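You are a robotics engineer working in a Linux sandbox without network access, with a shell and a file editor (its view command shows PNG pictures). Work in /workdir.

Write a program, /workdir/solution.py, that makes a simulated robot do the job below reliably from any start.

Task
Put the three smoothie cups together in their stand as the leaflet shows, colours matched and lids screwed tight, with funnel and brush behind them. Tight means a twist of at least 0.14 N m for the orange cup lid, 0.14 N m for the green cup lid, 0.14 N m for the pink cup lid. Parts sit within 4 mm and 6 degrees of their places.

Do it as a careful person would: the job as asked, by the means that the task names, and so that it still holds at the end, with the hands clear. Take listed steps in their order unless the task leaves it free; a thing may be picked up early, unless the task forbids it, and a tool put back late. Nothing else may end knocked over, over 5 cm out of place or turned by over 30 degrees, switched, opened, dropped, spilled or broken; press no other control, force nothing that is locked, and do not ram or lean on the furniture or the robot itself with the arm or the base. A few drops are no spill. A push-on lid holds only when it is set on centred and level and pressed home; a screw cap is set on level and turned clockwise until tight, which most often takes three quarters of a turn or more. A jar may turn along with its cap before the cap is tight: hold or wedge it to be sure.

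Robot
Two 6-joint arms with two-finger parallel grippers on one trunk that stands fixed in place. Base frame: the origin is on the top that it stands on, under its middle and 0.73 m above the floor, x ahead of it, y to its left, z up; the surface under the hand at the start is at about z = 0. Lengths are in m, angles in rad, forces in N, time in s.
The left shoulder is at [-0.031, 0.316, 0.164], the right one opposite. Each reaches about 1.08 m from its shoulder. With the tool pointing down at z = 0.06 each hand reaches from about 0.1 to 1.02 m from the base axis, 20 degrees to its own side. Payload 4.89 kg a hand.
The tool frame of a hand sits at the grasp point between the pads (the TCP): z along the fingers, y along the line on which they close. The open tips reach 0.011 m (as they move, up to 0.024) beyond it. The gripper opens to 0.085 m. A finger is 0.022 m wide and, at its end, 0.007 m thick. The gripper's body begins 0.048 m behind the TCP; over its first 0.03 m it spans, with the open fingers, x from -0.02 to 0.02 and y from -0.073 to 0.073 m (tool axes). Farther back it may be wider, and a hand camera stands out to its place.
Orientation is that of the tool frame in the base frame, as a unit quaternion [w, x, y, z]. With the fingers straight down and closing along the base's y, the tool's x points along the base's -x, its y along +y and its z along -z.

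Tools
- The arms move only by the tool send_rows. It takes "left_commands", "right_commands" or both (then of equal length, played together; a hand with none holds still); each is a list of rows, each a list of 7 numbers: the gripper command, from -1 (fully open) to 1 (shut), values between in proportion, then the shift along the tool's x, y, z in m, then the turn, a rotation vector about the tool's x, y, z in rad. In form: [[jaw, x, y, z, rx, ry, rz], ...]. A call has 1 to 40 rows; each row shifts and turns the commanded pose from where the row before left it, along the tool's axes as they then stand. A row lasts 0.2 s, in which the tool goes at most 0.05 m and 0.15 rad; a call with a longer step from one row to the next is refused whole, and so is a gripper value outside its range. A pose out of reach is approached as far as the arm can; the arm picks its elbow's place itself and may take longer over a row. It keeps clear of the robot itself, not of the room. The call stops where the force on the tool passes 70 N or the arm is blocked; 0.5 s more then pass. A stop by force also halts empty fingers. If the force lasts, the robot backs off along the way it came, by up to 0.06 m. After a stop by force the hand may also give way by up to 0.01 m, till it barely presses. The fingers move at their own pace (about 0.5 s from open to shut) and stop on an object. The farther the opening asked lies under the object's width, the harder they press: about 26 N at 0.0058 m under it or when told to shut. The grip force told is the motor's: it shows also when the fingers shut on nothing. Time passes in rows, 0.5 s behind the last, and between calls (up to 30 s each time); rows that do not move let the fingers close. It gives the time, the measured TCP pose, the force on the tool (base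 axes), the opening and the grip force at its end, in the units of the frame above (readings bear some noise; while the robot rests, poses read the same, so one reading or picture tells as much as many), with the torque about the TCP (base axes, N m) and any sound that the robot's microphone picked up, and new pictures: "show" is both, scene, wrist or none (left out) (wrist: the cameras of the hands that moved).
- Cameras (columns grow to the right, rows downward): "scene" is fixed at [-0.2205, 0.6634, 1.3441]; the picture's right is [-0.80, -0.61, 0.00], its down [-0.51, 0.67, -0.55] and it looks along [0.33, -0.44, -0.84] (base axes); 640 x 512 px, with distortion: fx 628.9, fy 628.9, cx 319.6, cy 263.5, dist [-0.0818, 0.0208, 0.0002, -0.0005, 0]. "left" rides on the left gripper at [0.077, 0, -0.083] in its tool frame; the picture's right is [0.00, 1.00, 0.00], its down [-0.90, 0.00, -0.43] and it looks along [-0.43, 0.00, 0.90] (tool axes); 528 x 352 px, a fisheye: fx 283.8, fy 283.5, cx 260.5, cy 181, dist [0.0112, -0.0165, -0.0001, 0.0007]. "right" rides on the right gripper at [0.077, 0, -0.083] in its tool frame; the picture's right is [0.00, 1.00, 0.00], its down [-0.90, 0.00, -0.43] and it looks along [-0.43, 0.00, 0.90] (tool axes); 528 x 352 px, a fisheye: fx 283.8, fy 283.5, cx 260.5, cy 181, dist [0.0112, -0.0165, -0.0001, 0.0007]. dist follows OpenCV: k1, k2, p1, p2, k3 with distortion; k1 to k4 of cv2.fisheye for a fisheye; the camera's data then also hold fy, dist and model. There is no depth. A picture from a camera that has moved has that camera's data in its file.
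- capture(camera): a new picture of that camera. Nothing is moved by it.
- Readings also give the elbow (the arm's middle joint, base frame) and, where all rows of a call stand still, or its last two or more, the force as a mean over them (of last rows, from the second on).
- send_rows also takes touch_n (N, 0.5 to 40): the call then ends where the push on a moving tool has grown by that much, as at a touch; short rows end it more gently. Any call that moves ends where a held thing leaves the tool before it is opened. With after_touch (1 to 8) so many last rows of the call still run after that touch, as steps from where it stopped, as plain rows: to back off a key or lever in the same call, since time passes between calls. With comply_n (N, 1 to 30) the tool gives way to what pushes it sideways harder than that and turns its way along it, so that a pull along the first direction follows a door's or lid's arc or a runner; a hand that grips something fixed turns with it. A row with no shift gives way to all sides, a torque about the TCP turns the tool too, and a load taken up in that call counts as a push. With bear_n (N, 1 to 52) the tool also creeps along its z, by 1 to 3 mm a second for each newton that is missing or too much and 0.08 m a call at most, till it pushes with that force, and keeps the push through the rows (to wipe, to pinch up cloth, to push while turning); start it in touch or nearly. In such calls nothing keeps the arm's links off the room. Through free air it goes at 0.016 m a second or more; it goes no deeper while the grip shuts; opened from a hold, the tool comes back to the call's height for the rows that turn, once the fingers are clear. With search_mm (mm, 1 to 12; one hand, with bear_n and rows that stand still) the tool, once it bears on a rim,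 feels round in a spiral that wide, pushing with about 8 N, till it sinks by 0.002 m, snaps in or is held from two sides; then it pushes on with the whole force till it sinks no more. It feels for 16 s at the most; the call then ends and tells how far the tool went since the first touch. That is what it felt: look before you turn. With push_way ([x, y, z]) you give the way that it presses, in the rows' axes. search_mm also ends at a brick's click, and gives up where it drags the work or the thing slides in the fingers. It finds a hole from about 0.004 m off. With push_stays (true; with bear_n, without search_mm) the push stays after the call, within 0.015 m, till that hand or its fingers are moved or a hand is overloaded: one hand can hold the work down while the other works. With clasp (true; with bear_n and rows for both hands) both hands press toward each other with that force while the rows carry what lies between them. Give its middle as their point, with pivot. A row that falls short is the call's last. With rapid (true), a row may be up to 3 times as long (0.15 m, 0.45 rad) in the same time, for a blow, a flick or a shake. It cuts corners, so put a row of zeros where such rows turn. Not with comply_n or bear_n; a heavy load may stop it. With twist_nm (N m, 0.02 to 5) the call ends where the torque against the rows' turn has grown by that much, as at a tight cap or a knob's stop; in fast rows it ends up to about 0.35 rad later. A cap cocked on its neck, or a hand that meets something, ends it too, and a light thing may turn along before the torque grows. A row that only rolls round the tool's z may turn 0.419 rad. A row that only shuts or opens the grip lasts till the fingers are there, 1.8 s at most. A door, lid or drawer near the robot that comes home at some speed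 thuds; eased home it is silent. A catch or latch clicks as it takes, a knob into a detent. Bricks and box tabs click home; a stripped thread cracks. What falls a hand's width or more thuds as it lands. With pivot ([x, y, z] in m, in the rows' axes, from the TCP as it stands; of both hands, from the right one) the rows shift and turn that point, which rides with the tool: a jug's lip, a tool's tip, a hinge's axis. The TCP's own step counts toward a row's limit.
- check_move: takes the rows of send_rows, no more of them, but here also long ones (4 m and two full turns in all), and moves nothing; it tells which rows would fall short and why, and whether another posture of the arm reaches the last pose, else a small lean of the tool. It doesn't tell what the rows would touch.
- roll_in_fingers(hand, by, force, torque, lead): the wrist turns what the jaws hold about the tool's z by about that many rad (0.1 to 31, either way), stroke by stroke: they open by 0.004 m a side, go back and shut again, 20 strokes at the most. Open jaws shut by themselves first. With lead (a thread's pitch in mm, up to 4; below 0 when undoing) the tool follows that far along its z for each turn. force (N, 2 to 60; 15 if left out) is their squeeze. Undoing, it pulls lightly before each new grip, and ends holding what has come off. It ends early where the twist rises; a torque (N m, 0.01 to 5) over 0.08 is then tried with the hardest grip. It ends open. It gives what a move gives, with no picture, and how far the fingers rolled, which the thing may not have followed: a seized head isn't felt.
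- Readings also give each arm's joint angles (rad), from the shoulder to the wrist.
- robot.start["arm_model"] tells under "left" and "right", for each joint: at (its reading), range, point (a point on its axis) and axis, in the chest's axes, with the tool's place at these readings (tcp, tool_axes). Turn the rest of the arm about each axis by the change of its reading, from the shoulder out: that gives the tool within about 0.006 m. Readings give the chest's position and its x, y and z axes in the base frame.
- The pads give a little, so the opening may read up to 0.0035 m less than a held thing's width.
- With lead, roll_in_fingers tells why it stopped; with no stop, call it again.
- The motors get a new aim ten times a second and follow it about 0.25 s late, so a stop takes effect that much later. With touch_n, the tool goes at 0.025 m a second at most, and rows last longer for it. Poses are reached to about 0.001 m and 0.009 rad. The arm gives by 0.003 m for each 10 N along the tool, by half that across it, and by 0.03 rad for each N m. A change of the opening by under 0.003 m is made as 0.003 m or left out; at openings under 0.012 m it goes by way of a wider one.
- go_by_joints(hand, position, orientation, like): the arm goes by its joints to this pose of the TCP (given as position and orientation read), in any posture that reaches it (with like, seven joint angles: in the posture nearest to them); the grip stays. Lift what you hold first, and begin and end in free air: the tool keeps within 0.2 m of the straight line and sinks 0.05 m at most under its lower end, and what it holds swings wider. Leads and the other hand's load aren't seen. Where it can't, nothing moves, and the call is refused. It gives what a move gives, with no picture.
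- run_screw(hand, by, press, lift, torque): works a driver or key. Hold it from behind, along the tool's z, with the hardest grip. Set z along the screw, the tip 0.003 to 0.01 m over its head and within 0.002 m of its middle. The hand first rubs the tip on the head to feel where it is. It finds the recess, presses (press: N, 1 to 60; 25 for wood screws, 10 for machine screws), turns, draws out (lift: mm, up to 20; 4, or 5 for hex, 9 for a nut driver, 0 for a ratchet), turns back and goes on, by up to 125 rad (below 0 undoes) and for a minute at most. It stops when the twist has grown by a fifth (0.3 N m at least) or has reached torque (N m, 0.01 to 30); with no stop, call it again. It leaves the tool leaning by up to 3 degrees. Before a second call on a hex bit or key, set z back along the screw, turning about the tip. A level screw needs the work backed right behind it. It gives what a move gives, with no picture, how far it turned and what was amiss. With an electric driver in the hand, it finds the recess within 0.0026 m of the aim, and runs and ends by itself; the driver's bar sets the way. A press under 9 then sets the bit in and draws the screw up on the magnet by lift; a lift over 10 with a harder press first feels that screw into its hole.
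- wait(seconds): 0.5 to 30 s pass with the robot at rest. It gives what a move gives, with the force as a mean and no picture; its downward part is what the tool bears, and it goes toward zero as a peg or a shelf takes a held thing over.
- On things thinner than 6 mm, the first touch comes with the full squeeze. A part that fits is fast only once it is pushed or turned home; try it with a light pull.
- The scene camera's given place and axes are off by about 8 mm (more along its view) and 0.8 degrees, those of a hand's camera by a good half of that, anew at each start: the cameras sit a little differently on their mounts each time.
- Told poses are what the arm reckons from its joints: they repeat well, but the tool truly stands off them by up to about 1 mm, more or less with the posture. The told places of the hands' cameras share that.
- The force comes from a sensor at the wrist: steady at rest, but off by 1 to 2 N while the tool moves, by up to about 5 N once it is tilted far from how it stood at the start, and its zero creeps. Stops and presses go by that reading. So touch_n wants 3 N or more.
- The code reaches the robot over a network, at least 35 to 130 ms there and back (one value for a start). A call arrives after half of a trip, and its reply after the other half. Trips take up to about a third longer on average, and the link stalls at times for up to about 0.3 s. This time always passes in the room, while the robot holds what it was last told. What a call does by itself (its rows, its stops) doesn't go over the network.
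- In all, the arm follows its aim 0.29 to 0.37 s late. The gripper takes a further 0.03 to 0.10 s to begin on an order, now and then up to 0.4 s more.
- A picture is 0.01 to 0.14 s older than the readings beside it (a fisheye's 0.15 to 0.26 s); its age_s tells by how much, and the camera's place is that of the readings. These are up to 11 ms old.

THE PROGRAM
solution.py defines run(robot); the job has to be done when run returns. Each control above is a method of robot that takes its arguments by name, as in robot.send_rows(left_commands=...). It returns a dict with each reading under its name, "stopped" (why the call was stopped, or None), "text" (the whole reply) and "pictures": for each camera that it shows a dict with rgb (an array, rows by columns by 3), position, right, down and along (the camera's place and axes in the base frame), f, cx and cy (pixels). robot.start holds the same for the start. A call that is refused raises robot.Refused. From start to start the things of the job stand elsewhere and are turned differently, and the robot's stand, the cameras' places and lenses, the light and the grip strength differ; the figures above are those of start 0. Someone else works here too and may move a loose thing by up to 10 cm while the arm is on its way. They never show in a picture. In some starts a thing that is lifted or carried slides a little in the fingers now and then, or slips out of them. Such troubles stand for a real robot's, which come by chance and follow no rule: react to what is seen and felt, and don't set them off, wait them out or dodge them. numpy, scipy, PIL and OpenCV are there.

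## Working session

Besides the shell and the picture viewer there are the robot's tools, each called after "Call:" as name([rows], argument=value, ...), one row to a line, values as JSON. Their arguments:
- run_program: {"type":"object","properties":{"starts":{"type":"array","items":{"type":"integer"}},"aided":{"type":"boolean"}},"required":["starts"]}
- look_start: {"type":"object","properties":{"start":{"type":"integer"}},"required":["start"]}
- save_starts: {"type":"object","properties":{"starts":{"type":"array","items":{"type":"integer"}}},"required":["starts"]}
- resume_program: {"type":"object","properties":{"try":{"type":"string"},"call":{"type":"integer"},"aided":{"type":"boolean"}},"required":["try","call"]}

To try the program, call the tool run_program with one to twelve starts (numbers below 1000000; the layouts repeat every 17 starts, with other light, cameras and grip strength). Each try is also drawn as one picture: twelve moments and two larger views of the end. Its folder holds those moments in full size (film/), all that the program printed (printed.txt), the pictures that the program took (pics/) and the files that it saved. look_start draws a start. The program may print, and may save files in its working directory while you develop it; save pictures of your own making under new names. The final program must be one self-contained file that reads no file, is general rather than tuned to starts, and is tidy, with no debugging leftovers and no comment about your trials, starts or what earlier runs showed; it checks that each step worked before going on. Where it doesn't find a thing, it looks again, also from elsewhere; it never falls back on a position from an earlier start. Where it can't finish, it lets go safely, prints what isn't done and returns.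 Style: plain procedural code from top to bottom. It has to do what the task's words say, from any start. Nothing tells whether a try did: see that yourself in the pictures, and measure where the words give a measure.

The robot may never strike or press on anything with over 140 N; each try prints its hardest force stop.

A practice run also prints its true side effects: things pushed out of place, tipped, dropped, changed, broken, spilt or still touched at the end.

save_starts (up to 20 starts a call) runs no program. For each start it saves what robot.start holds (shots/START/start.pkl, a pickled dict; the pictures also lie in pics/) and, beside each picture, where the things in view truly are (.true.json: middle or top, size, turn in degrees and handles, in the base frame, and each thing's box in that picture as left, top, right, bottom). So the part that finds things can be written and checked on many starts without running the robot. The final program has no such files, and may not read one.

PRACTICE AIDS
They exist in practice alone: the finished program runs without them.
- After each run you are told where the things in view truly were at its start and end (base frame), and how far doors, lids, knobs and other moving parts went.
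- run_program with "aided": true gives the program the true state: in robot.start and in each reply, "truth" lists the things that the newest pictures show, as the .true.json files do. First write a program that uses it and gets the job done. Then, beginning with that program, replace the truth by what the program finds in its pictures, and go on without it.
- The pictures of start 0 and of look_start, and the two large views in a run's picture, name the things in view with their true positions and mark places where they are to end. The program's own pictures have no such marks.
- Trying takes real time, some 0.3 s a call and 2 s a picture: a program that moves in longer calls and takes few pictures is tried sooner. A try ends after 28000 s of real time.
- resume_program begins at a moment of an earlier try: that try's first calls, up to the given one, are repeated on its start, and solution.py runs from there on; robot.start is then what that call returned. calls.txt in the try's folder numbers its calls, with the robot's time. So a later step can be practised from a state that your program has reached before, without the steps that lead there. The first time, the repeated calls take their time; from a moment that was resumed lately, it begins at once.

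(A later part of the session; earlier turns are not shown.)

```bash
cd /workdir && wc -l src/*.py && cat src/a_geom.py src/b_plan.py
```

```text
  258 src/a_geom.py
  176 src/b_plan.py
  303 src/d_see.py
  156 src/e_parts.py
   97 src/f_move.py
  417 src/g_task.py
 1407 total
import numpy as np
import cv2
from scipy.optimize import least_squares, linear_sum_assignment
from scipy.spatial.transform import Rotation

HANDS = ('left', 'right')
OTHER = {'left': 'right', 'right': 'left'}
SIDE = {'left': -1, 'right': 1}
COLOURS = ('orange', 'green', 'pink')
UP = np.array([0.0, 0.0, 1.0])

# The arms. Joints: pan, lift, elbow, wrist flex, wrist swing, wrist roll.
UPPER_ARM, FOREARM, WRIST_SIDE, WRIST_LINK, HAND_LENGTH = 0.425, 0.392, 0.134, 0.1, 0.242
JOINT_LOW = np.array([-2.9, -1.55, 0.3, -1.0, 0.5, -2.85])
JOINT_HIGH = np.array([2.9, 1.85, 2.76, 4.6, 2.64, 2.85])
OPEN = 0.085

# The room: wall, shelf above the table, camera mast (from, to, radius).
WALL_X, SHELF_X, SHELF_Z = 0.72, 0.36, 0.715
MAST = [((0, 0, 0), (0, 0, 0.09), 0.05), ((0.05, 0, 0.09), (-0.12, 0, 0.09), 0.035),
        ((0, 0, 0.1), (-0.17, 0, 0.76), 0.03), ((-0.2, 0, 0.85), (-0.04, 0, 0.85), 0.1)]

# The parts, upright, as tubes (from height, to height, inner radius, outer radius).
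BODY = {'cup': [(0.048, 0.115, 0.03, 0.033), (0, 0.048, 0, 0.029)],
        'grid': [(0, 0.004, 0, 0.0285), (0, 0.032, 0, 0.011)],
        'lid': [(0, 0.016, 0, 0.037), (0, 0.038, 0, 0.0216)],
        'funnel': [(0.03, 0.054, 0.024, 0.029), (0, 0.03, 0, 0.02)],
        'straw': [(0, 0.172, 0, 0.0055)],
        'brush': [(0, 0.09, 0, 0.0058), (0.114, 0.154, 0, 0.005)],
        'holder': [(0, 0.045, 0.0063, 0.011), (0, 0.003, 0.0063, 0.016)]}
THIN = ('straw', 'brush')
# How a part is held: its width there, and how far above its foot the fingertips stay.
GRIP = {'cup': (0.066, 0.092), 'grid': (0.022, 0.014), 'lid': (0.043, 0.019),
        'funnel': (0.058, 0.038), 'straw': (0.011, 0.143), 'brush': (0.0115, 0.058)}
# Height of a part's foot where it enters its seat, and where it rests in it.
ENTRY = {'cup': 0.041, 'grid': 0.13, 'lid': 0.13, 'funnel': 0.042, 'straw': 0.156, 'brush': 0.051}
SEATED = {'cup': 0.015, 'grid': 0.107, 'lid': 0.123, 'funnel': 0.015, 'straw': 0.021, 'brush': 0.015}
# Places on the stand (along it, toward its back).
RINGS = ((0.09, -0.017), (0.0, -0.017), (-0.09, -0.017))
PEG, SOCKET = (0.045, 0.053), (-0.045, 0.053)

arms = {}
things = {}
scene = {}


# ---------------------------------------------------------------- geometry

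def unit(v):
    return v / np.linalg.norm(v, axis=-1, keepdims=True)


def heading(angle):
    return np.stack([np.cos(angle), np.sin(angle), np.zeros_like(angle)], -1)


def upright_frame(axis):
    """A rotation that takes the vertical to this axis."""
    across = np.cross(UP, axis)
    if np.linalg.norm(across) < 1e-6:
        return np.diag([1.0, np.sign(axis[2]), np.sign(axis[2])])
    return Rotation.from_rotvec(unit(across) * np.arccos(np.clip(axis[2], -1, 1))).as_matrix()


def tool_down(yaw, pitch=0.0):
    """Tool axes for fingers that point down, leaning by pitch toward the heading yaw."""
    ahead = heading(np.asarray(yaw, float))
    pitch = np.asarray(pitch, float)[..., None]
    z = np.sin(pitch) * ahead - np.cos(pitch) * UP
    x = -np.cos(pitch) * ahead - np.sin(pitch) * UP
    return np.stack([x, np.cross(z, x), z], -1)


def on_stand(place, z, stand=None):
    x, y, angle = scene['stand'] if stand is None else stand
    return np.array([x, y, z]) + place[0] * heading(angle + np.pi / 2) + place[1] * heading(angle)


def height_of(kind):
    return max(top for _, top, _, _ in BODY[kind])


# ---------------------------------------------------------------- kinematics

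def solve_joints(hand, p, R):
    """Joint angles for tool poses; NaN where a pose is out of reach."""
    side, z = SIDE[hand], R[..., 2]
    wrist = p - HAND_LENGTH * z - arms[hand]['base']
    with np.errstate(invalid='ignore', divide='ignore'):
        pan = np.arctan2(wrist[..., 1], wrist[..., 0])
        pan = pan - side * np.arcsin(WRIST_SIDE / np.hypot(wrist[..., 0], wrist[..., 1]))
        ahead = heading(pan)
        inward = side * np.cross(UP, ahead)
        link = unit(side * np.cross(z, inward))
        end = wrist - WRIST_LINK * link
        out, up = np.sum(end * ahead, -1), end[..., 2]
        elbow = np.arccos((out ** 2 + up ** 2 - UPPER_ARM ** 2 - FOREARM ** 2) / (2 * UPPER_ARM * FOREARM))
        lift = np.arctan2(out, up) - np.arctan2(FOREARM * np.sin(elbow), UPPER_ARM + FOREARM * np.cos(elbow))
        droop = np.arctan2(-link[..., 2], np.sum(link * ahead, -1))
        roll = np.arctan2(np.sum(np.cross(-link, R[..., 0]) * z, -1), -np.sum(link * R[..., 0], -1))
        return np.stack([side * pan, lift, elbow, lift + elbow - droop,
                         np.arccos(np.sum(z * inward, -1)), side * roll], -1)


def arm_frames(hand, q):
    """Tool pose, and the points and directions along the arm, for joint angles q."""
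    side = SIDE[hand]
    ahead = heading(side * q[..., 0])
    inward = side * np.cross(UP, ahead)
    lift, bend, flex, swing, roll = (q[..., i, None] for i in range(1, 6))
    elbow = arms[hand]['base'] + UPPER_ARM * (np.sin(lift) * ahead + np.cos(lift) * UP)
    end = elbow + FOREARM * (np.sin(lift + bend) * ahead + np.cos(lift + bend) * UP)
    droop = lift + bend - flex
    link = np.cos(droop) * ahead - np.sin(droop) * UP
    z = np.cos(swing) * inward - np.sin(swing) * (np.sin(droop) * ahead + np.cos(droop) * UP)
    x = -np.cos(roll) * link - side * np.sin(roll) * np.cross(z, link)
    p = end + WRIST_SIDE * inward + WRIST_LINK * link + HAND_LENGTH * z
    return p, np.stack([x, np.cross(z, x), z], -1), (inward, elbow, end, link)


def joints_now(hand):
    return solve_joints(hand, *arms[hand]['aim'])


def finger_reach(gap):
    """How far the fingertips stand out beyond the TCP."""
    return np.sqrt(0.0572 ** 2 - (gap / 2 - 0.005) ** 2) - 0.0322


# ---------------------------------------------------------------- clearance

SHOULDER_BALLS, WRIST_BALLS, LIMB_BALLS = 14, 28, 37


def hand_balls(gap):
    """Balls (x, y, z, radius) in the tool frame that fill the gripper and its camera."""
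    tip, half = finger_reach(gap), gap / 2
    balls = [(0.08, 0, -0.098, 0.021), (0.05, 0, -0.115, 0.012), (-0.043, 0, -0.093, 0.019),
             (-0.043, 0, -0.112, 0.019), (0, 0, -0.125, 0.04), (0, 0, -0.155, 0.041), (0, 0, -0.185, 0.041)]
    for s in (-1, 1):
        balls += [(x, s * (half + 0.0035), tip - 0.003, 0.004) for x in (-0.008, 0, 0.008)]
        balls += [(x, s * (half + 0.006), tip - back, 0.007) for x in (-0.005, 0.005) for back in (0.013, 0.023, 0.034)]
        balls += [(0, s * (half + 0.018), tip - 0.052, 0.015), (0, s * (half / 2 + 0.036), tip / 2 - 0.066, 0.017),
                  (0, s * 0.055, tip - 0.094, 0.016), (0, s * 0.025, -0.09, 0.024)]
        balls += [(x, s * 0.01, -0.06, 0.013) for x in (-0.008, 0.008)]
    return np.array(balls)


def load_balls(kind, foot, axis):
    """Balls in the tool frame that outline a held part."""
    frame, balls = upright_frame(axis), []
    for low, high, _, radius in BODY[kind]:
        if radius < 0.012:
            centres = np.arange(low + 0.005, high, 0.012)[:, None] * UP
        else:
            rim = heading(np.arange(10) * np.pi / 5) * (radius - 0.006)
            centres = np.vstack([rim + z * UP for z in np.arange(low + 0.006, max(high, 0.007), 0.025)])
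        balls += [(*(foot + frame @ c), 0.008) for c in centres]
    return np.array(balls)


def arm_balls(hand, q, gap, load=None):
    """Balls that fill the arm at joint angles q, from the shoulder out to the hand and its load."""
    p, R, (inward, elbow, end, link) = arm_frames(hand, q)
    base = arms[hand]['base'] + 0 * p
    wrist = p - HAND_LENGTH * R[..., 2]
    limbs = [(base + 0.06 * inward, base + 0.158 * inward, 0.061, 4),
             (base + 0.138 * inward, elbow + 0.138 * inward, 0.052, 10),
             (elbow + 0.02 * inward, elbow + 0.15 * inward, 0.062, 4),
             (elbow + 0.007 * inward, end + 0.007 * inward, 0.042, 10),
             (end - 0.015 * inward, end + 0.127 * inward, 0.044, 4),
             (wrist - 0.115 * link, wrist - 0.03 * link, 0.044, 3),
             (wrist - 0.02 * R[..., 2], wrist + 0.02 * R[..., 2], 0.044, 2)]
    centres = [a + t * (b - a) for a, b, _, n in limbs for t in np.linspace(0, 1, n)]
    radii = [r for _, _, r, n in limbs for _ in range(n)]
    own = hand_balls(gap) if load is None else np.vstack([hand_balls(gap), load])
    carried = p[..., None, :] + own[:, :3] @ np.swapaxes(R, -1, -2)
    return np.concatenate([np.stack(centres, -2), carried], -2), np.concatenate([radii, own[:, 3]])


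def tube(start, end, inner, outer):
    start, end = np.array(start, float), np.array(end, float)
    return (*start, *unit(end - start), np.linalg.norm(end - start), inner or -1.0, outer)


def part_tubes(kind, foot, axis=UP):
    return [tube(foot + low * axis, foot + high * axis, inner, outer) for low, high, inner, outer in BODY[kind]]


def stand_tubes(stand):
    tubes = [tube(on_stand(at, 0, stand), on_stand(at, 0.041, stand), 0.0302, 0.038) for at in RINGS]
    tubes += [tube(on_stand(PEG, 0, stand), on_stand(PEG, 0.042, stand), 0, 0.0131),
              tube(on_stand(SOCKET, 0, stand), on_stand(SOCKET, 0.051, stand), 0, 0.014)]
    return tubes + [tube(on_stand((u, 0), 0, stand), on_stand((u, 0), 0.015, stand), 0, 0.085) for u in (-0.06, 0, 0.06)]


def obstacles(without=()):
    """Everything known on the table, as tubes."""
    tubes = [piece for thing in things.values() if 'holder' in thing for piece in part_tubes('holder', thing['holder'])]
    if 'stand' in scene and 'stand' not in without:
        tubes += stand_tubes(scene['stand'])
    for name, thing in things.items():
        if name not in without and thing['foot'] is not None:
            tubes += part_tubes(thing['kind'], thing['foot'], thing['axis'])
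    return tubes


def tube_distance(points, tubes):
    """Distance from each point to the nearest of the tubes."""
    if not tubes:
        return np.ones(points.shape[:-1])
    tubes = np.array(tubes)
    along = points @ tubes[:, 3:6].T - np.sum(tubes[:, :3] * tubes[:, 3:6], 1)
    square = np.sum(points ** 2, -1)[..., None] - 2 * points @ tubes[:, :3].T + np.sum(tubes[:, :3] ** 2, 1)
    radial = np.sqrt(np.maximum(square - along ** 2, 0))
    a = np.maximum(-along, along - tubes[:, 6])
    r = np.maximum(radial - tubes[:, 8], tubes[:, 7] - radial)
    return (np.hypot(np.maximum(a, 0), np.maximum(r, 0)) + np.minimum(np.maximum(a, r), 0)).min(-1)


def ball_distance(centres, radii, others, other_radii):
    """The narrowest gap between two sets of balls."""
    square = (np.sum(centres ** 2, -1)[..., None] + np.sum(others ** 2, -1)[..., None, :]
              - 2 * centres @ np.swapaxes(others, -1, -2))
    return (np.sqrt(np.maximum(square, 0)) - radii[:, None] - other_radii).min((-1, -2))


def leaflet_distance(points):
    """Distance to the wedge that the leaning leaflet fills."""
    x, y, half_width = scene['leaflet']
    face = (x - points[..., 0]) * 0.89 + points[..., 2] * 0.45
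    return np.maximum(np.maximum(face, points[..., 2] - 0.268), np.abs(points[..., 1] - y) - half_width)


def spare_room(hand, q, gap, tubes, margin, load=None, other_arm=None):
    """Room left beyond the safety margins for each row of joint angles; below zero is too close."""
    valid = np.all((q > JOINT_LOW) & (q < JOINT_HIGH), -1) & (q[..., 0] > arms[hand]['least_pan'])
    room = np.full(valid.shape, -1.0)
    if not valid.any():
        return room
    centres, radii = arm_balls(hand, q[valid], gap, load)
    limb = np.arange(len(radii)) < LIMB_BALLS
    x, z = centres[..., 0], centres[..., 2]
    free = np.minimum(tube_distance(centres, tubes), leaflet_distance(centres)) - np.where(limb, 0.006, margin)
    free = np.minimum(free, np.minimum(WALL_X - x, np.maximum(SHELF_X - x, SHELF_Z - z)) - 0.015)
    free = np.minimum(free, z - np.where(limb, 0, scene['floor']) - margin + 0.002)
    mast = [tube(a, b, 0, r) for a, b, r in MAST]
    columns = [tube(arms[h]['base'] * [1, 1, 0], arms[h]['base'] + 0.06 * UP, 0, 0.066) for h in (hand, OTHER[hand])]
    flange = tube(arms[hand]['base'] * [1, 1, 0], arms[hand]['base'] * [1, 1, 0.5], 0, 0.08)
    free = np.minimum(free, tube_distance(centres, mast + columns[1:]) - 0.03) - radii
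    outer, outer_radii = centres[:, WRIST_BALLS:], radii[WRIST_BALLS:]
    own = np.minimum(ball_distance(outer, outer_radii, centres[:, :SHOULDER_BALLS], radii[:SHOULDER_BALLS]) - 0.035,
                     (tube_distance(outer, [columns[0], flange]) - outer_radii).min(-1) - 0.02)
    free = np.minimum(free.min(-1), own)
    if other_arm is not None:
        free = np.minimum(free, ball_distance(centres, radii, *other_arm) - 0.04)
    room[valid] = free
    return room


# ---------------------------------------------------------------- planning

TRAVEL_MARGIN, WORK_MARGIN, CRUISE_Z = 0.014, 0.001, 0.25
YAWS = np.arange(24) * np.pi / 12
PITCHES = np.array([0, 0.15, -0.15, 0.3, -0.3, 0.45, -0.45, 0.6, -0.6, 0.75, -0.75])


def joint_path(hand, stops):
    """Joint angles from stop to stop, close enough together to be one row apart."""
    path = [stops[0][None]]
    for a, b in zip(stops, stops[1:]):
        p, R, _ = arm_frames(hand, np.linspace(a, b, 21))
        shift = np.linalg.norm(np.diff(p, axis=0), axis=1).max()
        turn = Rotation.from_matrix(np.swapaxes(R[:-1], 1, 2) @ R[1:]).magnitude().max()
        rows = int(20 * max(shift / 0.036, turn / 0.12, np.abs(b - a).max() / 20 / 0.16)) + 1
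        path.append(np.linspace(a, b, rows + 1)[1:])
    return np.vstack(path)


def detours(hand, start, goal):
    """Lists of stops to try between two postures: at various heights (a long way goes high), then scattered ones."""
    (p0, p1), (R0, R1), _ = arm_frames(hand, np.array([start, goal]))
    far = np.linalg.norm((p1 - p0)[:2]) > 0.12
    for z in sorted([0, *np.arange(min(p0[2], p1[2]) + 0.04, 0.47, 0.03)], key=lambda z: far and z < CRUISE_Z):
        yield [solve_joints(hand, np.array([p[0], p[1], z]), R) for p, R in ((p0, R0), (p1, R1)) if p[2] < z]
    scatter = np.random.default_rng(0)
    for _ in range(80):
        yield [solve_joints(hand, p + scatter.uniform([-0.1, -0.15, 0], [0.2, 0.15, max(0.42 - p[2], 0.02)]), R)
               for p, R in ((p0, R0), (p1, R1))]


def find_route(hand, start, goal, gap, tubes, load=None, other_arm=None):
    """A clear joint path, or None. Close to its ends it may be as tight as they are."""

    def room(q):
        return spare_room(hand, q, gap, tubes, TRAVEL_MARGIN, load, other_arm)

    at_start, at_goal = np.minimum(room(np.array([start, goal])), 0) - 0.001
    for stops in detours(hand, start, goal):
        if not np.isfinite(stops).all():
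            continue
        path = joint_path(hand, [start, *stops, goal])
        fine = np.linspace(path[:-1], path[1:], 3, endpoint=False, axis=1).reshape(-1, 6)
        p = arm_frames(hand, fine)[0]
        allowed = np.minimum(at_start * (np.linalg.norm(p - p[0], axis=1) < 0.08),
                             at_goal * (np.linalg.norm(p - p[-1], axis=1) < 0.08))
        if np.all(room(fine) >= allowed - 0.001):
            return path
    return None


def pan_range(hand, tubes, pan):
    """How far the shoulder can swing either way from this pan before its housing meets something."""
    pans = np.arange(-2.9, 2.9, 0.02)
    housing = arms[hand]['base'] + 0.158 * SIDE[hand] * np.cross(UP, heading(SIDE[hand] * pans))
    blocked = pans[(tube_distance(housing, tubes) < 0.066) & (np.abs(pans - pan) > 0.1)]
    return blocked[blocked < pan].max(initial=-np.pi), blocked[blocked > pan].min(initial=np.pi)


def parking_route(hand, busy_joints, tubes):
    """The path that takes this arm out of the way of the other one's postures; None if there is none."""
    centres, radii = arm_balls(OTHER[hand], busy_joints, OPEN)
    swept = centres.reshape(-1, 3), np.tile(radii + 0.02, len(busy_joints))
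    now, gap = joints_now(hand), arms[hand]['gap']
    if ball_distance(*arm_balls(hand, now, gap), *swept) > 0.04:
        return now[None]
    postures = np.array([[pan, lift, elbow, lift + elbow, np.pi / 2, np.clip(now[5], -2.8, 2.8)]
                         for pan in np.arange(-1.8, 0.7, 0.15)
                         for lift, elbow in ((-0.1, 1.65), (-0.45, 1.95), (-0.8, 2.05), (-0.8, 1.6), (-0.5, 1.0))])
    low, high = pan_range(hand, tubes, now[0])
    postures = postures[(postures[:, 0] > low) & (postures[:, 0] < high)]
    postures = postures[spare_room(hand, postures, gap, tubes, TRAVEL_MARGIN) > 0]
    postures = postures[ball_distance(*arm_balls(hand, postures, gap), *swept) > 0.04]
    for posture in postures[np.argsort(np.abs(postures - now).sum(1))][:4]:
        path = find_route(hand, now, posture, gap, tubes, None, arm_balls(OTHER[hand], joints_now(OTHER[hand]), OPEN))
        if path is not None:
            return path
    return None


def nominal_hold(kind, pitch):
    """Where a part's foot and axis lie in the tool frame when it is gripped with this pitch."""
    width, lowest = GRIP[kind]
    axis = np.array([-np.sin(pitch), 0, -np.cos(pitch)])
    pads = (finger_reach(width) - 0.011) * UP
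    return pads - (lowest + 0.011 * (np.cos(pitch) + abs(np.sin(pitch)))) * axis, axis


def tool_poses(hold, foot, axis, yaws):
    """Tool poses, one for each yaw about the part's axis, that bring the held part to this foot and axis."""
    held_foot, held_axis = hold
    pitch = np.arctan2(-held_axis[0], -held_axis[2])
    R = upright_frame(axis) @ tool_down(yaws, pitch + 0 * yaws)
    return foot - R @ held_foot, R


def beside_base(foot):
    """The direction away from the arm's base that this place is close to; zero if it is close to neither."""
    ways = [(foot - arm['base']) * [1, 1, 0] for arm in arms.values()]
    return sum((unit(way) for way in ways if np.linalg.norm(way) < 0.14), np.zeros(3))


def pick_gap(kind, foot):
    """The opening with which a part is approached; wide open fingers stay farther from a base behind it."""
    return OPEN if beside_base(foot).any() else min(GRIP[kind][0] + 0.022, OPEN)


def release_gap(kind):
    return GRIP[kind][0] + (0.008 if kind == 'grid' else 0.012)


def hover_rise(kind):
    """How far the hand rises from its grip till the fingertips are well above the part."""
    return height_of(kind) - GRIP[kind][1] + 0.03


def pose_costs(hand, kind, hold, foot, axis, gap, rise, tubes, pans):
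    """For each yaw, how awkward it is to come straight down to the part at this place; inf if it can't be done."""
    p, R = tool_poses(hold, foot, axis, YAWS)
    q = solve_joints(hand, p + np.linspace(0, rise, 4)[:, None, None] * UP, R)
    room = spare_room(hand, q, gap, tubes, WORK_MARGIN).min(0)
    own_room = spare_room(hand, q, gap, part_tubes(kind, foot, axis), WORK_MARGIN).min(0)
    possible = (np.minimum(room, own_room) > 0) & (np.abs(q[-1, :, 5] - q[0, :, 5]) < 1.5)
    possible &= (q[0, :, 0] > pans[0]) & (q[0, :, 0] < pans[1])
    stretch = np.maximum(1.0 - q[0, :, 2], 0)
    return np.where(possible, 25 * np.maximum(0.016 - room, 0) + 0.04 * np.abs(q[0, :, 5]) + stretch, np.inf)


def transfer_options(name, target, depth, tubes, pan=None):
    """Ways (cost, hand, pitch, yaw at the part, yaw at the target) to move a part into a seat this deep, best first."""
    kind, foot, axis = (things[name][key] for key in ('kind', 'foot', 'axis'))
    options = []
    for hand in HANDS:
        pans = pan_range(hand, tubes, joints_now(hand)[0] if pan is None else pan)
        for pitch in PITCHES:
            hold = nominal_hold(kind, pitch)
            take = pose_costs(hand, kind, hold, foot, axis, pick_gap(kind, foot), hover_rise(kind), tubes, pans)
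            if np.isinf(take).all():
                continue
            rise = max(depth + 0.02, hover_rise(kind))
            give = pose_costs(hand, kind, hold, target, UP, release_gap(kind), rise, tubes, pans)
            effort = abs(pitch) + np.linalg.norm(foot - arms[hand]['base'])
            options += [(take[i] + give[j] + effort, hand, pitch, YAWS[i], YAWS[j])
                        for i, j in zip(np.argsort(take)[:3], np.argsort(give)[:3]) if take[i] + give[j] < np.inf]
    return sorted(options)


def first_lift(kind, foot):
    """How a part is lifted before it is carried off: out of its holder, or away from a base beside it."""
    away = beside_base(foot)
    return 0.06 * UP if kind in THIN else 0.03 * away + 0.012 * UP if away.any() else 0.03 * UP


def plan_transfer(name, target, depth, failed=()):
    """The best way to move a part for which there are clear paths, with the other arm's way aside."""
    kind, foot, axis = (things[name][key] for key in ('kind', 'foot', 'axis'))
    tubes = obstacles([name])
    options = [option[1:] for option in transfer_options(name, target, depth, tubes)]
    for hand, pitch, take_yaw, give_yaw in sorted(options, key=failed.count)[:15]:
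        hold = nominal_hold(kind, pitch)
        p, R = tool_poses(hold, foot, axis, take_yaw)
        hover, low, lifted = solve_joints(hand, np.array([p + hover_rise(kind) * UP, p, p + first_lift(kind, foot)]), R)
        p, R = tool_poses(hold, target, UP, give_yaw)
        above, seated = solve_joints(hand, np.array([p + (depth + 0.02) * UP, p]), R)
        approach = find_route(hand, joints_now(hand), hover, min(arms[hand]['gap'], pick_gap(kind, foot)), obstacles())
        if approach is None or not np.isfinite(lifted).all():
            continue
        carry = find_route(hand, lifted, above, GRIP[kind][0], tubes, load_balls(kind, *hold))
        if carry is None:
            continue
        aside = parking_route(OTHER[hand], np.vstack([approach[::2], carry[::2], hover, low, above, seated]), obstacles())
        if aside is not None:
            return (hand, pitch, take_yaw, give_yaw), aside
    return None, None
```

```bash
cd /workdir && cat src/f_move.py src/g_task.py
```

```text
# ---------------------------------------------------------------- moving

def take_readings(reply):
    for hand in HANDS:
        w, x, y, z = reply[hand + '_orientation']
        arms[hand].update(pose=(np.array(reply[hand + '_position']), Rotation.from_quat([x, y, z, w]).as_matrix()),
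                          opening=reply[hand + '_finger_gap'], force=np.array(reply[hand + '_force']))


def send(robot, hand, poses, **options):
    """Leads the tool through these poses, one row each. Returns whether it got to the last one."""
    arm = arms[hand]
    for first in range(0, len(poses), 40):
        chunk = [arm['aim'], *poses[first:first + 40]]
        rows = [[1 - 2 * arm['gap'] / OPEN, *(R0.T @ (p1 - p0)), *Rotation.from_matrix(R0.T @ R1).as_rotvec()]
                for (p0, R0), (p1, R1) in zip(chunk, chunk[1:])]
        reply = robot.send_rows(**{hand + '_commands': np.array(rows).tolist()}, **options)
        take_readings(reply)
        (p, R), (goal_p, goal_R) = arm['pose'], chunk[-1]
        miss = max(np.linalg.norm(p - goal_p), 0.35 * Rotation.from_matrix(R.T @ goal_R).magnitude())
        arm['stopped'] = bool(reply['stopped'])
        arm['aim'] = arm['pose'] if arm['stopped'] or miss > 0.004 else chunk[-1]
        if arm['stopped'] or miss > 0.01:
            return False
    return True


def move_straight(robot, hand, p, R=None, step=0.025, **options):
    p0, R0 = arms[hand]['aim']
    turn = Rotation.from_matrix(R0.T @ (R0 if R is None else R)).as_rotvec()
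    rows = int(max(np.linalg.norm(p - p0) / step, np.linalg.norm(turn) / 0.12)) + 1
    poses = [(p0 + t * (p - p0), R0 @ Rotation.from_rotvec(t * turn).as_matrix()) for t in np.arange(1, rows + 1) / rows]
    return send(robot, hand, poses, **options)


def move_by(robot, hand, shift, **options):
    return move_straight(robot, hand, arms[hand]['aim'][0] + shift, **options)


def follow(robot, hand, path):
    p, R, _ = arm_frames(hand, path[1:])
    return send(robot, hand, list(zip(p, R)))


def set_gap(robot, hand, gap):
    arms[hand]['gap'] = gap
    send(robot, hand, [arms[hand]['aim']] * 2)


def look(robot, hand, gap=None):
    """Sets the fingers, lets the hand come to rest and returns the view of its camera."""
    set_gap(robot, hand, arms[hand]['gap'] if gap is None else gap)
    view = make_view(hand, robot.capture(camera=hand)['pictures'][hand])
    arms[hand]['aim'] = view['p'], view['R']
    return view


def travel(robot, hand, goal):
    """Takes the hand and its load to these joint angles, the other arm making way first. Returns whether it got there."""
    arm, tubes = arms[hand], obstacles()
    gap, load = arm['gap'], None
    if arm['load']:
        gap, load = arm['opening'], load_balls(arm['load'][0], *arm['load'][1])
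    path = find_route(hand, joints_now(hand), goal, gap, tubes, load) if np.isfinite(goal).all() else None
    aside = None if path is None else parking_route(OTHER[hand], np.vstack([path[::2], goal]), tubes)
    return aside is not None and follow(robot, OTHER[hand], aside) and follow(robot, hand, path)


def look_from(robot, hand, p, R):
    """The view with the empty hand at this pose, in a list; an empty list if it can't go there."""
    goal = solve_joints(hand, p, R)
    if spare_room(hand, goal[None], OPEN, obstacles(), TRAVEL_MARGIN)[0] > 0 and travel(robot, hand, goal):
        return [look(robot, hand, OPEN)]
    return []


def look_at(robot, point, distance, hands=HANDS, yaw=None):
    """A view of this point from above, near this yaw if one is given, in a list; an empty list if there is none."""
    options, tubes = [], obstacles()
    for hand in hands:
        low, high = pan_range(hand, tubes, joints_now(hand)[0])
        for pitch in (-0.45, -0.2, 0.05, -0.7):
            for more in (0, 0.05, 0.1):
                R = tool_down(YAWS, pitch + 0 * YAWS)
                p = point - R @ (CAMERA_AT + (distance + more) * CAMERA_AXES[:, 2])
                q = solve_joints(hand, p, R)
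                cost = 0.1 * np.abs(q - joints_now(hand)).sum(1) + 5 * more + np.linalg.norm(point - arms[hand]['base'])
                cost += abs(pitch + 0.3) + (0 if yaw is None else 2 - 2 * np.cos(YAWS - yaw))
                clear = (spare_room(hand, q, OPEN, tubes, TRAVEL_MARGIN) > 0) & (q[:, 0] > low) & (q[:, 0] < high)
                options += [(cost[i], hand, p[i], R[i]) for i in np.flatnonzero(clear)]
    around = point + 0.03 * heading(YAWS[::4])
    for _, hand, p, R in sorted(options, key=lambda option: option[0])[:25]:
        if visible(view_from(hand, p, R), around, ()).all() and (views := look_from(robot, hand, p, R)):
            return views
    return []


# ---------------------------------------------------------------- finding the things

SURE = 0.27
LOOKOUTS = [np.array([x, y, 0.02]) for x in (0.12, 0.26, 0.4) for y in np.arange(-0.58, 0.75, 0.16)]


def spot_parts(views, names, centre, radius):
    """Notes where the views show those of these parts whose place isn't known. Returns whether all are known now."""
    for name in names:
        thing = things[name]
        if thing['foot'] is None:
            sure, foot = find_part(views, name, centre, radius)
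            if sure > SURE:
                thing['foot'] = foot
                if thing['kind'] in THIN:
                    thing['foot'] = thing['holder'] = fit_holder(best_views(views, foot + 0.1 * UP, 3) or views, name)
    return all(things[name]['foot'] is not None for name in names)


def look_for(robot, names, near, views=()):
    """Looks over the table, outward from this place, until these parts are found. Returns whether they were."""
    views = list(views)
    for point in [near * [1, 1, 0] + 0.02 * UP] + sorted(LOOKOUTS, key=lambda point: np.linalg.norm(point - near)):
        if all(things[name]['foot'] is not None for name in names):
            return True
        steep = [view for view in views if unit(camera_of(view)[0] - point)[2] > 0.92]
        if not best_views(steep, point, 1):
            new = look_at(robot, point, 0.34)
            views += new
            if new:
                spot_parts(views, names, point, 0.25)
    return all(things[name]['foot'] is not None for name in names)


def survey(robot):
    """Finds the stand, the cameras' seats, the leaflet and the parts. Returns the rings' colours, or None.

    Until the tall things are known, the hands stay high and the shoulders don't swing over the trays.
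    """
    scene.update(floor=0.18, leaflet=(0.44, 0.1, 0.4))
    for hand in HANDS:
        arms[hand]['least_pan'] = min(joints_now(hand)[0], 0) - 0.1
    views = []
    for hand, out in (('left', 1), ('right', -1)):
        for x, y, z, yaw, pitch in ((0.4, 0.24, 0.35, 0, -0.6), (0.36, 0.25, 0.36, 1.57, -0.2), (0.38, 0.2, 0.34, -1.3, -0.2)):
            views += look_from(robot, hand, np.array([x, out * y, z]), tool_down(out * yaw, pitch))
    for y in (0.1, -0.05, 0.25, -0.2, 0.4):
        if calibrate(views) > 0.5:
            break
        views += look_at(robot, np.array([0.3, y, 0.03]), 0.32)
    else:
        return None
    for hand, out in (('right', -1), ('left', 1)):
        for yaw in (-2.6, -0.7, 1.2):
            views += look_at(robot, on_stand((0, 0), 0.03), 0.28, [hand], out * yaw)
    if calibrate(views) < 0.5:
        return None
    find_leaflet(views)
    spot_parts(views, list(things), TABLE.mean(1), 1)
    for hand in HANDS:
        arms[hand]['least_pan'] = -np.pi
    found = look_for(robot, list(things), on_stand((0, 0), 0), views)
    scene['floor'] = 0
    return ring_colours(views) if found else None


def confirm_part(view, name):
    """Refines a loose part's place from a view of it. Returns whether it still stands there."""
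    thing = things[name]
    sure, foot = find_part([view], name, thing['foot'], 0.012)
    if sure > SURE:
        thing['foot'] = foot
        if thing['kind'] in THIN:
            thing['foot'] = thing['holder'] = fit_holder([view], name)
    return sure > SURE


def find_again(robot, name, near, views=()):
    """Searches for a part that isn't where it was thought to be. Returns whether it was found."""
    things[name].update(foot=None, seated=False)
    if views and spot_parts(views, [name], near, 0.13):
        return True
    scene['floor'] = 0.13
    found = look_for(robot, [name], near)
    scene['floor'] = 0
    return found


# ---------------------------------------------------------------- taking and placing

def holding(hand, kind):
    return abs(arms[hand]['opening'] - GRIP[kind][0]) < 0.004


def let_go(robot, hand, kind, gap):
    """Opens the fingers and raises them above the part."""
    arms[hand]['load'] = None
    set_gap(robot, hand, gap)
    move_by(robot, hand, hover_rise(kind) * UP)


def take(robot, name, hand, pitch, yaw):
    """Picks a part up. Returns whether the hand holds it; if not, the part's place has been looked up anew."""
    thing, arm = things[name], arms[hand]
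    kind, foot = thing['kind'], thing['foot']
    hold, gap, rise = nominal_hold(kind, pitch), pick_gap(kind, foot), hover_rise(kind)
    p, R = tool_poses(hold, foot, UP, yaw)
    arm['gap'] = min(arm['gap'], gap)
    if not travel(robot, hand, solve_joints(hand, p + rise * UP, R)):
        return False
    view = look(robot, hand, gap)
    if not confirm_part(view, name):
        find_again(robot, name, foot, [view])
        return False
    for other, neighbour in things.items():
        if neighbour['foot'] is not None and not neighbour['seated'] and 0.02 < np.linalg.norm(neighbour['foot'] - foot) < 0.14:
            confirm_part(view, other)
    foot = thing['foot']
    p, R = tool_poses(hold, foot, UP, yaw)
    way_down = solve_joints(hand, p + np.linspace(0, rise, 4)[:, None] * UP, R)
    if spare_room(hand, way_down, gap, obstacles([name]), WORK_MARGIN).min() < 0:
        return False
    if move_straight(robot, hand, p + rise * UP, R) and move_straight(robot, hand, p, step=0.015):
        view = look(robot, hand, 0)
        if holding(hand, kind):
            arm['load'] = kind, gripped_hold(view, name)
            move_by(robot, hand, first_lift(kind, foot))
            if holding(hand, kind) and not arm['stopped']:
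                thing['foot'] = None
                return True
    let_go(robot, hand, kind, gap)
    find_again(robot, name, foot, [look(robot, hand)])
    return False


def seat_of(name):
    """Where a part's foot belongs: on its place in the stand, or on the part that it goes onto."""
    thing = things[name]
    below = things[thing['onto']]['foot'] if thing['onto'] else on_stand(thing['place'], 0)
    return np.array([below[0], below[1], SEATED[thing['kind']]])


def sight_seat(views, name):
    """Refines from these views where a part has to go. Returns whether they show its seat."""
    return refit_stand(views) and (not things[name]['onto'] or refit_seated(views, things[name]['onto']))


def view_seat(robot, name, hand, yaw):
    """Carries a part to where the camera sees its seat beside it, and returns that view; None if there is none."""
    kind, hold = arms[hand]['load']
    for back, aside in ((0.055, 0.055), (0.055, -0.055), (0.08, 0), (0.1, 0.06), (0.1, -0.06), (0.16, 0), (0.24, 0)):
        centre = seat_of(name) * [1, 1, 0]
        p, R = tool_poses(hold, centre + 0.215 * UP - back * heading(yaw) + aside * heading(yaw + np.pi / 2), UP, yaw)
        goal = solve_joints(hand, p, R)
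        if spare_room(hand, goal[None], GRIP[kind][0], obstacles(), TRAVEL_MARGIN, load_balls(kind, *hold))[0] < 0:
            continue
        if visible(view_from(hand, p, R), centre + ENTRY[kind] * UP + 0.033 * heading(YAWS), ()).mean() < 0.7:
            continue
        arrived = travel(robot, hand, goal)
        if not holding(hand, kind):
            return None
        if arrived:
            view = look(robot, hand)
            if sight_seat([view], name):
                return view
    return None


def lower(robot, hand, target, depth, yaw):
    """Lowers the held part into a seat this deep, feeling for the opening if it lands on the rim. Returns whether it is in."""
    arm = arms[hand]
    kind, hold = arm['load']
    p, R = tool_poses(hold, target, UP, yaw)
    move_straight(robot, hand, p + (depth + 0.008) * UP, R)
    for feel in (False, True):
        if feel:
            send(robot, hand, [arm['aim']] * 3, bear_n=6, search_mm=5, push_way=(-hold[1]).tolist())
            arm['aim'] = arm['pose']
        move_by(robot, hand, min(p[2] - 0.006 - arm['aim'][0][2], -0.001) * UP, step=0.005, touch_n=5)
        if not holding(hand, kind):
            return False
        if arm['pose'][0][2] - p[2] < np.clip(depth / 2, 0.004, 0.016):
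            return True
    move_by(robot, hand, (p[2] + depth + 0.02 - arm['aim'][0][2]) * UP)
    return False


def put_in_seat(robot, name, hand, yaw):
    """Brings the held part into its seat, looking anew if it doesn't go in. Returns whether it is in."""
    arm, kind = arms[hand], things[name]['kind']
    depth = ENTRY[kind] - SEATED[kind]
    for _ in range(3):
        first = view_seat(robot, name, hand, yaw)
        if not holding(hand, kind):
            return False
        views = [] if first is None else [first]
        if views:
            arm['load'] = kind, carried_hold(views, kind, arm['load'][1])
        p, R = tool_poses(arm['load'][1], seat_of(name), UP, yaw)
        arrived = travel(robot, hand, solve_joints(hand, p + (depth + 0.02) * UP, R))
        views.append(look(robot, hand))
        if not holding(hand, kind):
            return False
        if arrived and (sight_seat(views, name) or first is not None):
            arm['load'] = kind, carried_hold(views, kind, arm['load'][1])
            if lower(robot, hand, seat_of(name), depth, yaw):
                return True
    return False


def set_down(robot, name, hand, foot, yaw):
    """Stands the held part at a free place, or back in its holder, and lets go."""
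    arm, kind = arms[hand], things[name]['kind']
    depth = 0.045 if kind in THIN else 0
    p, R = tool_poses(arm['load'][1], foot, UP, yaw)
    if travel(robot, hand, solve_joints(hand, p + (depth + 0.02) * UP, R)):
        view = look(robot, hand)
        if holding(hand, kind):
            arm['load'] = kind, carried_hold([view], kind, arm['load'][1])
            lower(robot, hand, foot, depth, yaw)
    let_go(robot, hand, kind, release_gap(kind))


def move_part(robot, name, spot=None):
    """Moves a part into its seat, or else to this spot, and checks that it is there. Returns the hand that did it, or None."""
    thing, failed = things[name], []
    kind = thing['kind']
    for _ in range(6):
        home = thing['foot']
        if home is None:
            return None
        target, depth = (seat_of(name), ENTRY[kind] - SEATED[kind]) if spot is None else (spot, 0)
        way, aside = plan_transfer(name, target, depth, failed)
        if way is None:
            return None
        hand, pitch, take_yaw, give_yaw = way
        follow(robot, OTHER[hand], aside)
        if not take(robot, name, hand, pitch, take_yaw):
            if thing['foot'] is not None and np.linalg.norm(thing['foot'] - home) < 0.003:
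                failed.append(way)
            continue
        if spot is not None:
            set_down(robot, name, hand, spot, give_yaw)
            return hand if find_again(robot, name, spot, [look(robot, hand)]) else None
        if put_in_seat(robot, name, hand, give_yaw):
            let_go(robot, hand, kind, release_gap(kind))
            thing.update(foot=seat_of(name), seated=True)
            if check_seated(robot, name, [look(robot, hand)]):
                return hand
        elif holding(hand, kind):
            set_down(robot, name, hand, home, take_yaw)
            failed.append(way)
        else:
            let_go(robot, hand, kind, pick_gap(kind, home))
        find_again(robot, name, arms[hand]['pose'][0], [look(robot, hand)])
    return None


def check_seated(robot, name, views):
    """Whether these views, or else new ones from other sides, show a part in its seat."""
    for yaw in (None, 0.0, 2.1, -2.1):
        if yaw is not None:
            views = look_at(robot, things[name]['foot'] + height_of(things[name]['kind']) * UP, 0.2, yaw=yaw)
        if views:
            refit_stand(views)
            if refit_seated(views, name):
                return True
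    return False


def free_grids(robot, last_cup, spots):
    """Moves to one of these spots each grid that an arm could no longer get at with the last cup in the stand."""
    cup = part_tubes('cup', seat_of(last_cup))
    target, depth = on_stand(RINGS[1], SEATED['grid']), ENTRY['grid'] - SEATED['grid']

    def within_reach(name, foot):
        here, things[name]['foot'] = things[name]['foot'], foot
        options = transfer_options(name, target, depth, obstacles([name, last_cup]) + cup, pan=0.3)
        things[name]['foot'] = here
        return bool(options)

    for name in GRIDS:
        if not within_reach(name, things[name]['foot']):
            for spot in spots:
                if tube_distance(spot[None], obstacles())[0] > 0.04 and within_reach(name, spot) and move_part(robot, name, spot):
                    break


# ---------------------------------------------------------------- screwing

TWIST, PRESS, LEAD, LID_HOME = 0.22, 35, 0.004, 0.118


def press(robot, hand, force, rest):
    """Moves the tool up or down until it bears down with about this force beyond the reading at rest."""
    for _ in range(5):
        missing = force - (arms[hand]['force'][2] - rest)
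        if abs(missing) < 5:
            break
        move_by(robot, hand, -0.0003 * missing * UP, step=0.005)


def twist(robot, hand, angle, step):
    """Turns the tool clockwise, sinking with the thread, until the twist has grown. Returns how far it turned."""
    p, R = arms[hand]['aim']
    before = solve_joints(hand, *arms[hand]['pose'])[5]
    poses = [(p - a * LEAD / (2 * np.pi) * UP, R @ Rotation.from_rotvec(a * UP).as_matrix()) for a in np.arange(step, angle, step)]
    send(robot, hand, poses, twist_nm=TWIST)
    return SIDE[hand] * (solve_joints(hand, *arms[hand]['pose'])[5] - before)


def screw_lid(robot, name, hand):
    """Screws a lid tight, pressing it so that the cup doesn't turn along. Returns whether it is tight and down."""
    thing, arm = things[name], arms[hand]
    for _ in range(6):
        knob = thing['foot'] - tool_down(0.0) @ nominal_hold('lid', 0.0)[0] - 0.002 * UP
        goal = solve_joints(hand, knob + 0.035 * UP, tool_down(0.0))
        goal[5] = -2.8 * SIDE[hand]
        if not travel(robot, hand, goal):
            return False
        before = thing['foot']
        sight_lid(look(robot, hand, 0.06), name)
        knob = knob + thing['foot'] - before
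        move_straight(robot, hand, knob, arm_frames(hand, goal)[1], step=0.012)
        set_gap(robot, hand, 0)
        tight, rest = False, arm['force'][2]
        if holding(hand, 'lid'):
            press(robot, hand, PRESS, rest)
            turned = twist(robot, hand, 5.6, 0.149)
            while arm['stopped'] and turned < 5.1 and not tight:
                press(robot, hand, PRESS + 3, rest)
                more = twist(robot, hand, 0.54, 0.035)
                turned, tight = turned + more, arm['stopped'] and more < 0.2
            press(robot, hand, 0, rest)
        let_go(robot, hand, 'lid', 0.06)
        if sight_lid(look(robot, hand), name) and tight:
            return thing['foot'][2] < LID_HOME + 0.0025
    return False


def sight_lid(view, name):
    """Refines the place and the height of a lid on its cup. Returns whether it was seen there."""
    refit_stand([view])
    foot, _, share = fit_pose([view], 'lid', things[name]['foot'], np.eye(3), [0.004, 0.004, 0.005, 0, 0, 0], obstacles([name]))
    if share > 0.45:
        things[name]['foot'] = foot
    return share > 0.45


# ---------------------------------------------------------------- the job

GRIDS = ('first grid', 'second grid', 'third grid')


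def prepare(robot):
    """Sets up the arms and the list of parts, in the order in which they are best told apart."""
    for hand in HANDS:
        arms[hand] = dict(base=np.array(robot.start['chest position']) + robot.start['arm_model'][hand]['point'][0],
                          lens=robot.start['pictures'][hand], mount=np.zeros(6), gap=OPEN, load=None)
    take_readings(robot.start)
    for arm in arms.values():
        arm['aim'] = arm['pose']
    parts = [(f'{colour} {kind}', kind, colour) for kind in ('lid', 'straw', 'cup') for colour in COLOURS]
    parts += [('brush', 'brush', 'white'), ('funnel', 'funnel', 'white')] + [(name, 'grid', 'white') for name in GRIDS]
    for name, kind, colour in parts:
        things[name] = dict(kind=kind, colour=colour, foot=None, axis=UP, seated=False, place=None, onto=None, loose=kind == 'lid')


def assemble(robot, colours):
    """Follows the leaflet step by step, up to the first step that fails."""
    spots = [things[name]['foot'] for name in ('funnel', *(f'{colour} cup' for colour in colours))]
    for name, place in (('funnel', PEG), ('brush', SOCKET)):
        things[name]['place'] = place
        if not move_part(robot, name):
            return
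    for colour, ring in reversed(list(zip(colours, RINGS))):
        things[f'{colour} cup']['place'] = ring
        if ring == RINGS[0]:
            free_grids(robot, f'{colour} cup', spots)
        if not move_part(robot, f'{colour} cup'):
            return
    empty = [f'{colour} cup' for colour in colours]
    for name in GRIDS:
        for cup in empty:
            things[name]['onto'] = cup
            if move_part(robot, name):
                empty.remove(cup)
                break
        else:
            return
    for colour in colours:
        name = f'{colour} lid'
        things[name]['onto'] = f'{colour} cup'
        hand = move_part(robot, name)
        if not hand or not screw_lid(robot, name, hand):
            return
        things[name]['loose'] = False
    for colour in colours:
        things[f'{colour} straw']['onto'] = f'{colour} lid'
        if not move_part(robot, f'{colour} straw'):
            return


def run(robot):
    prepare(robot)
    colours = survey(robot)
    if colours:
        assemble(robot, colours)
        views = look_at(robot, on_stand((0, 0), 0.12), 0.3)
        for name, thing in things.items():
            if thing['seated'] and thing['kind'] not in ('cup', 'grid'):
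                thing['seated'] = check_seated(robot, name, views)
    undone = [f'{name} not in place' for name, thing in things.items() if not thing['seated']]
    undone += [f'{name} not tight' for name, thing in things.items() if thing['loose']]
    print('Not done: ' + ', '.join(undone) if undone else 'All parts are in place and the lids are tight.')
```

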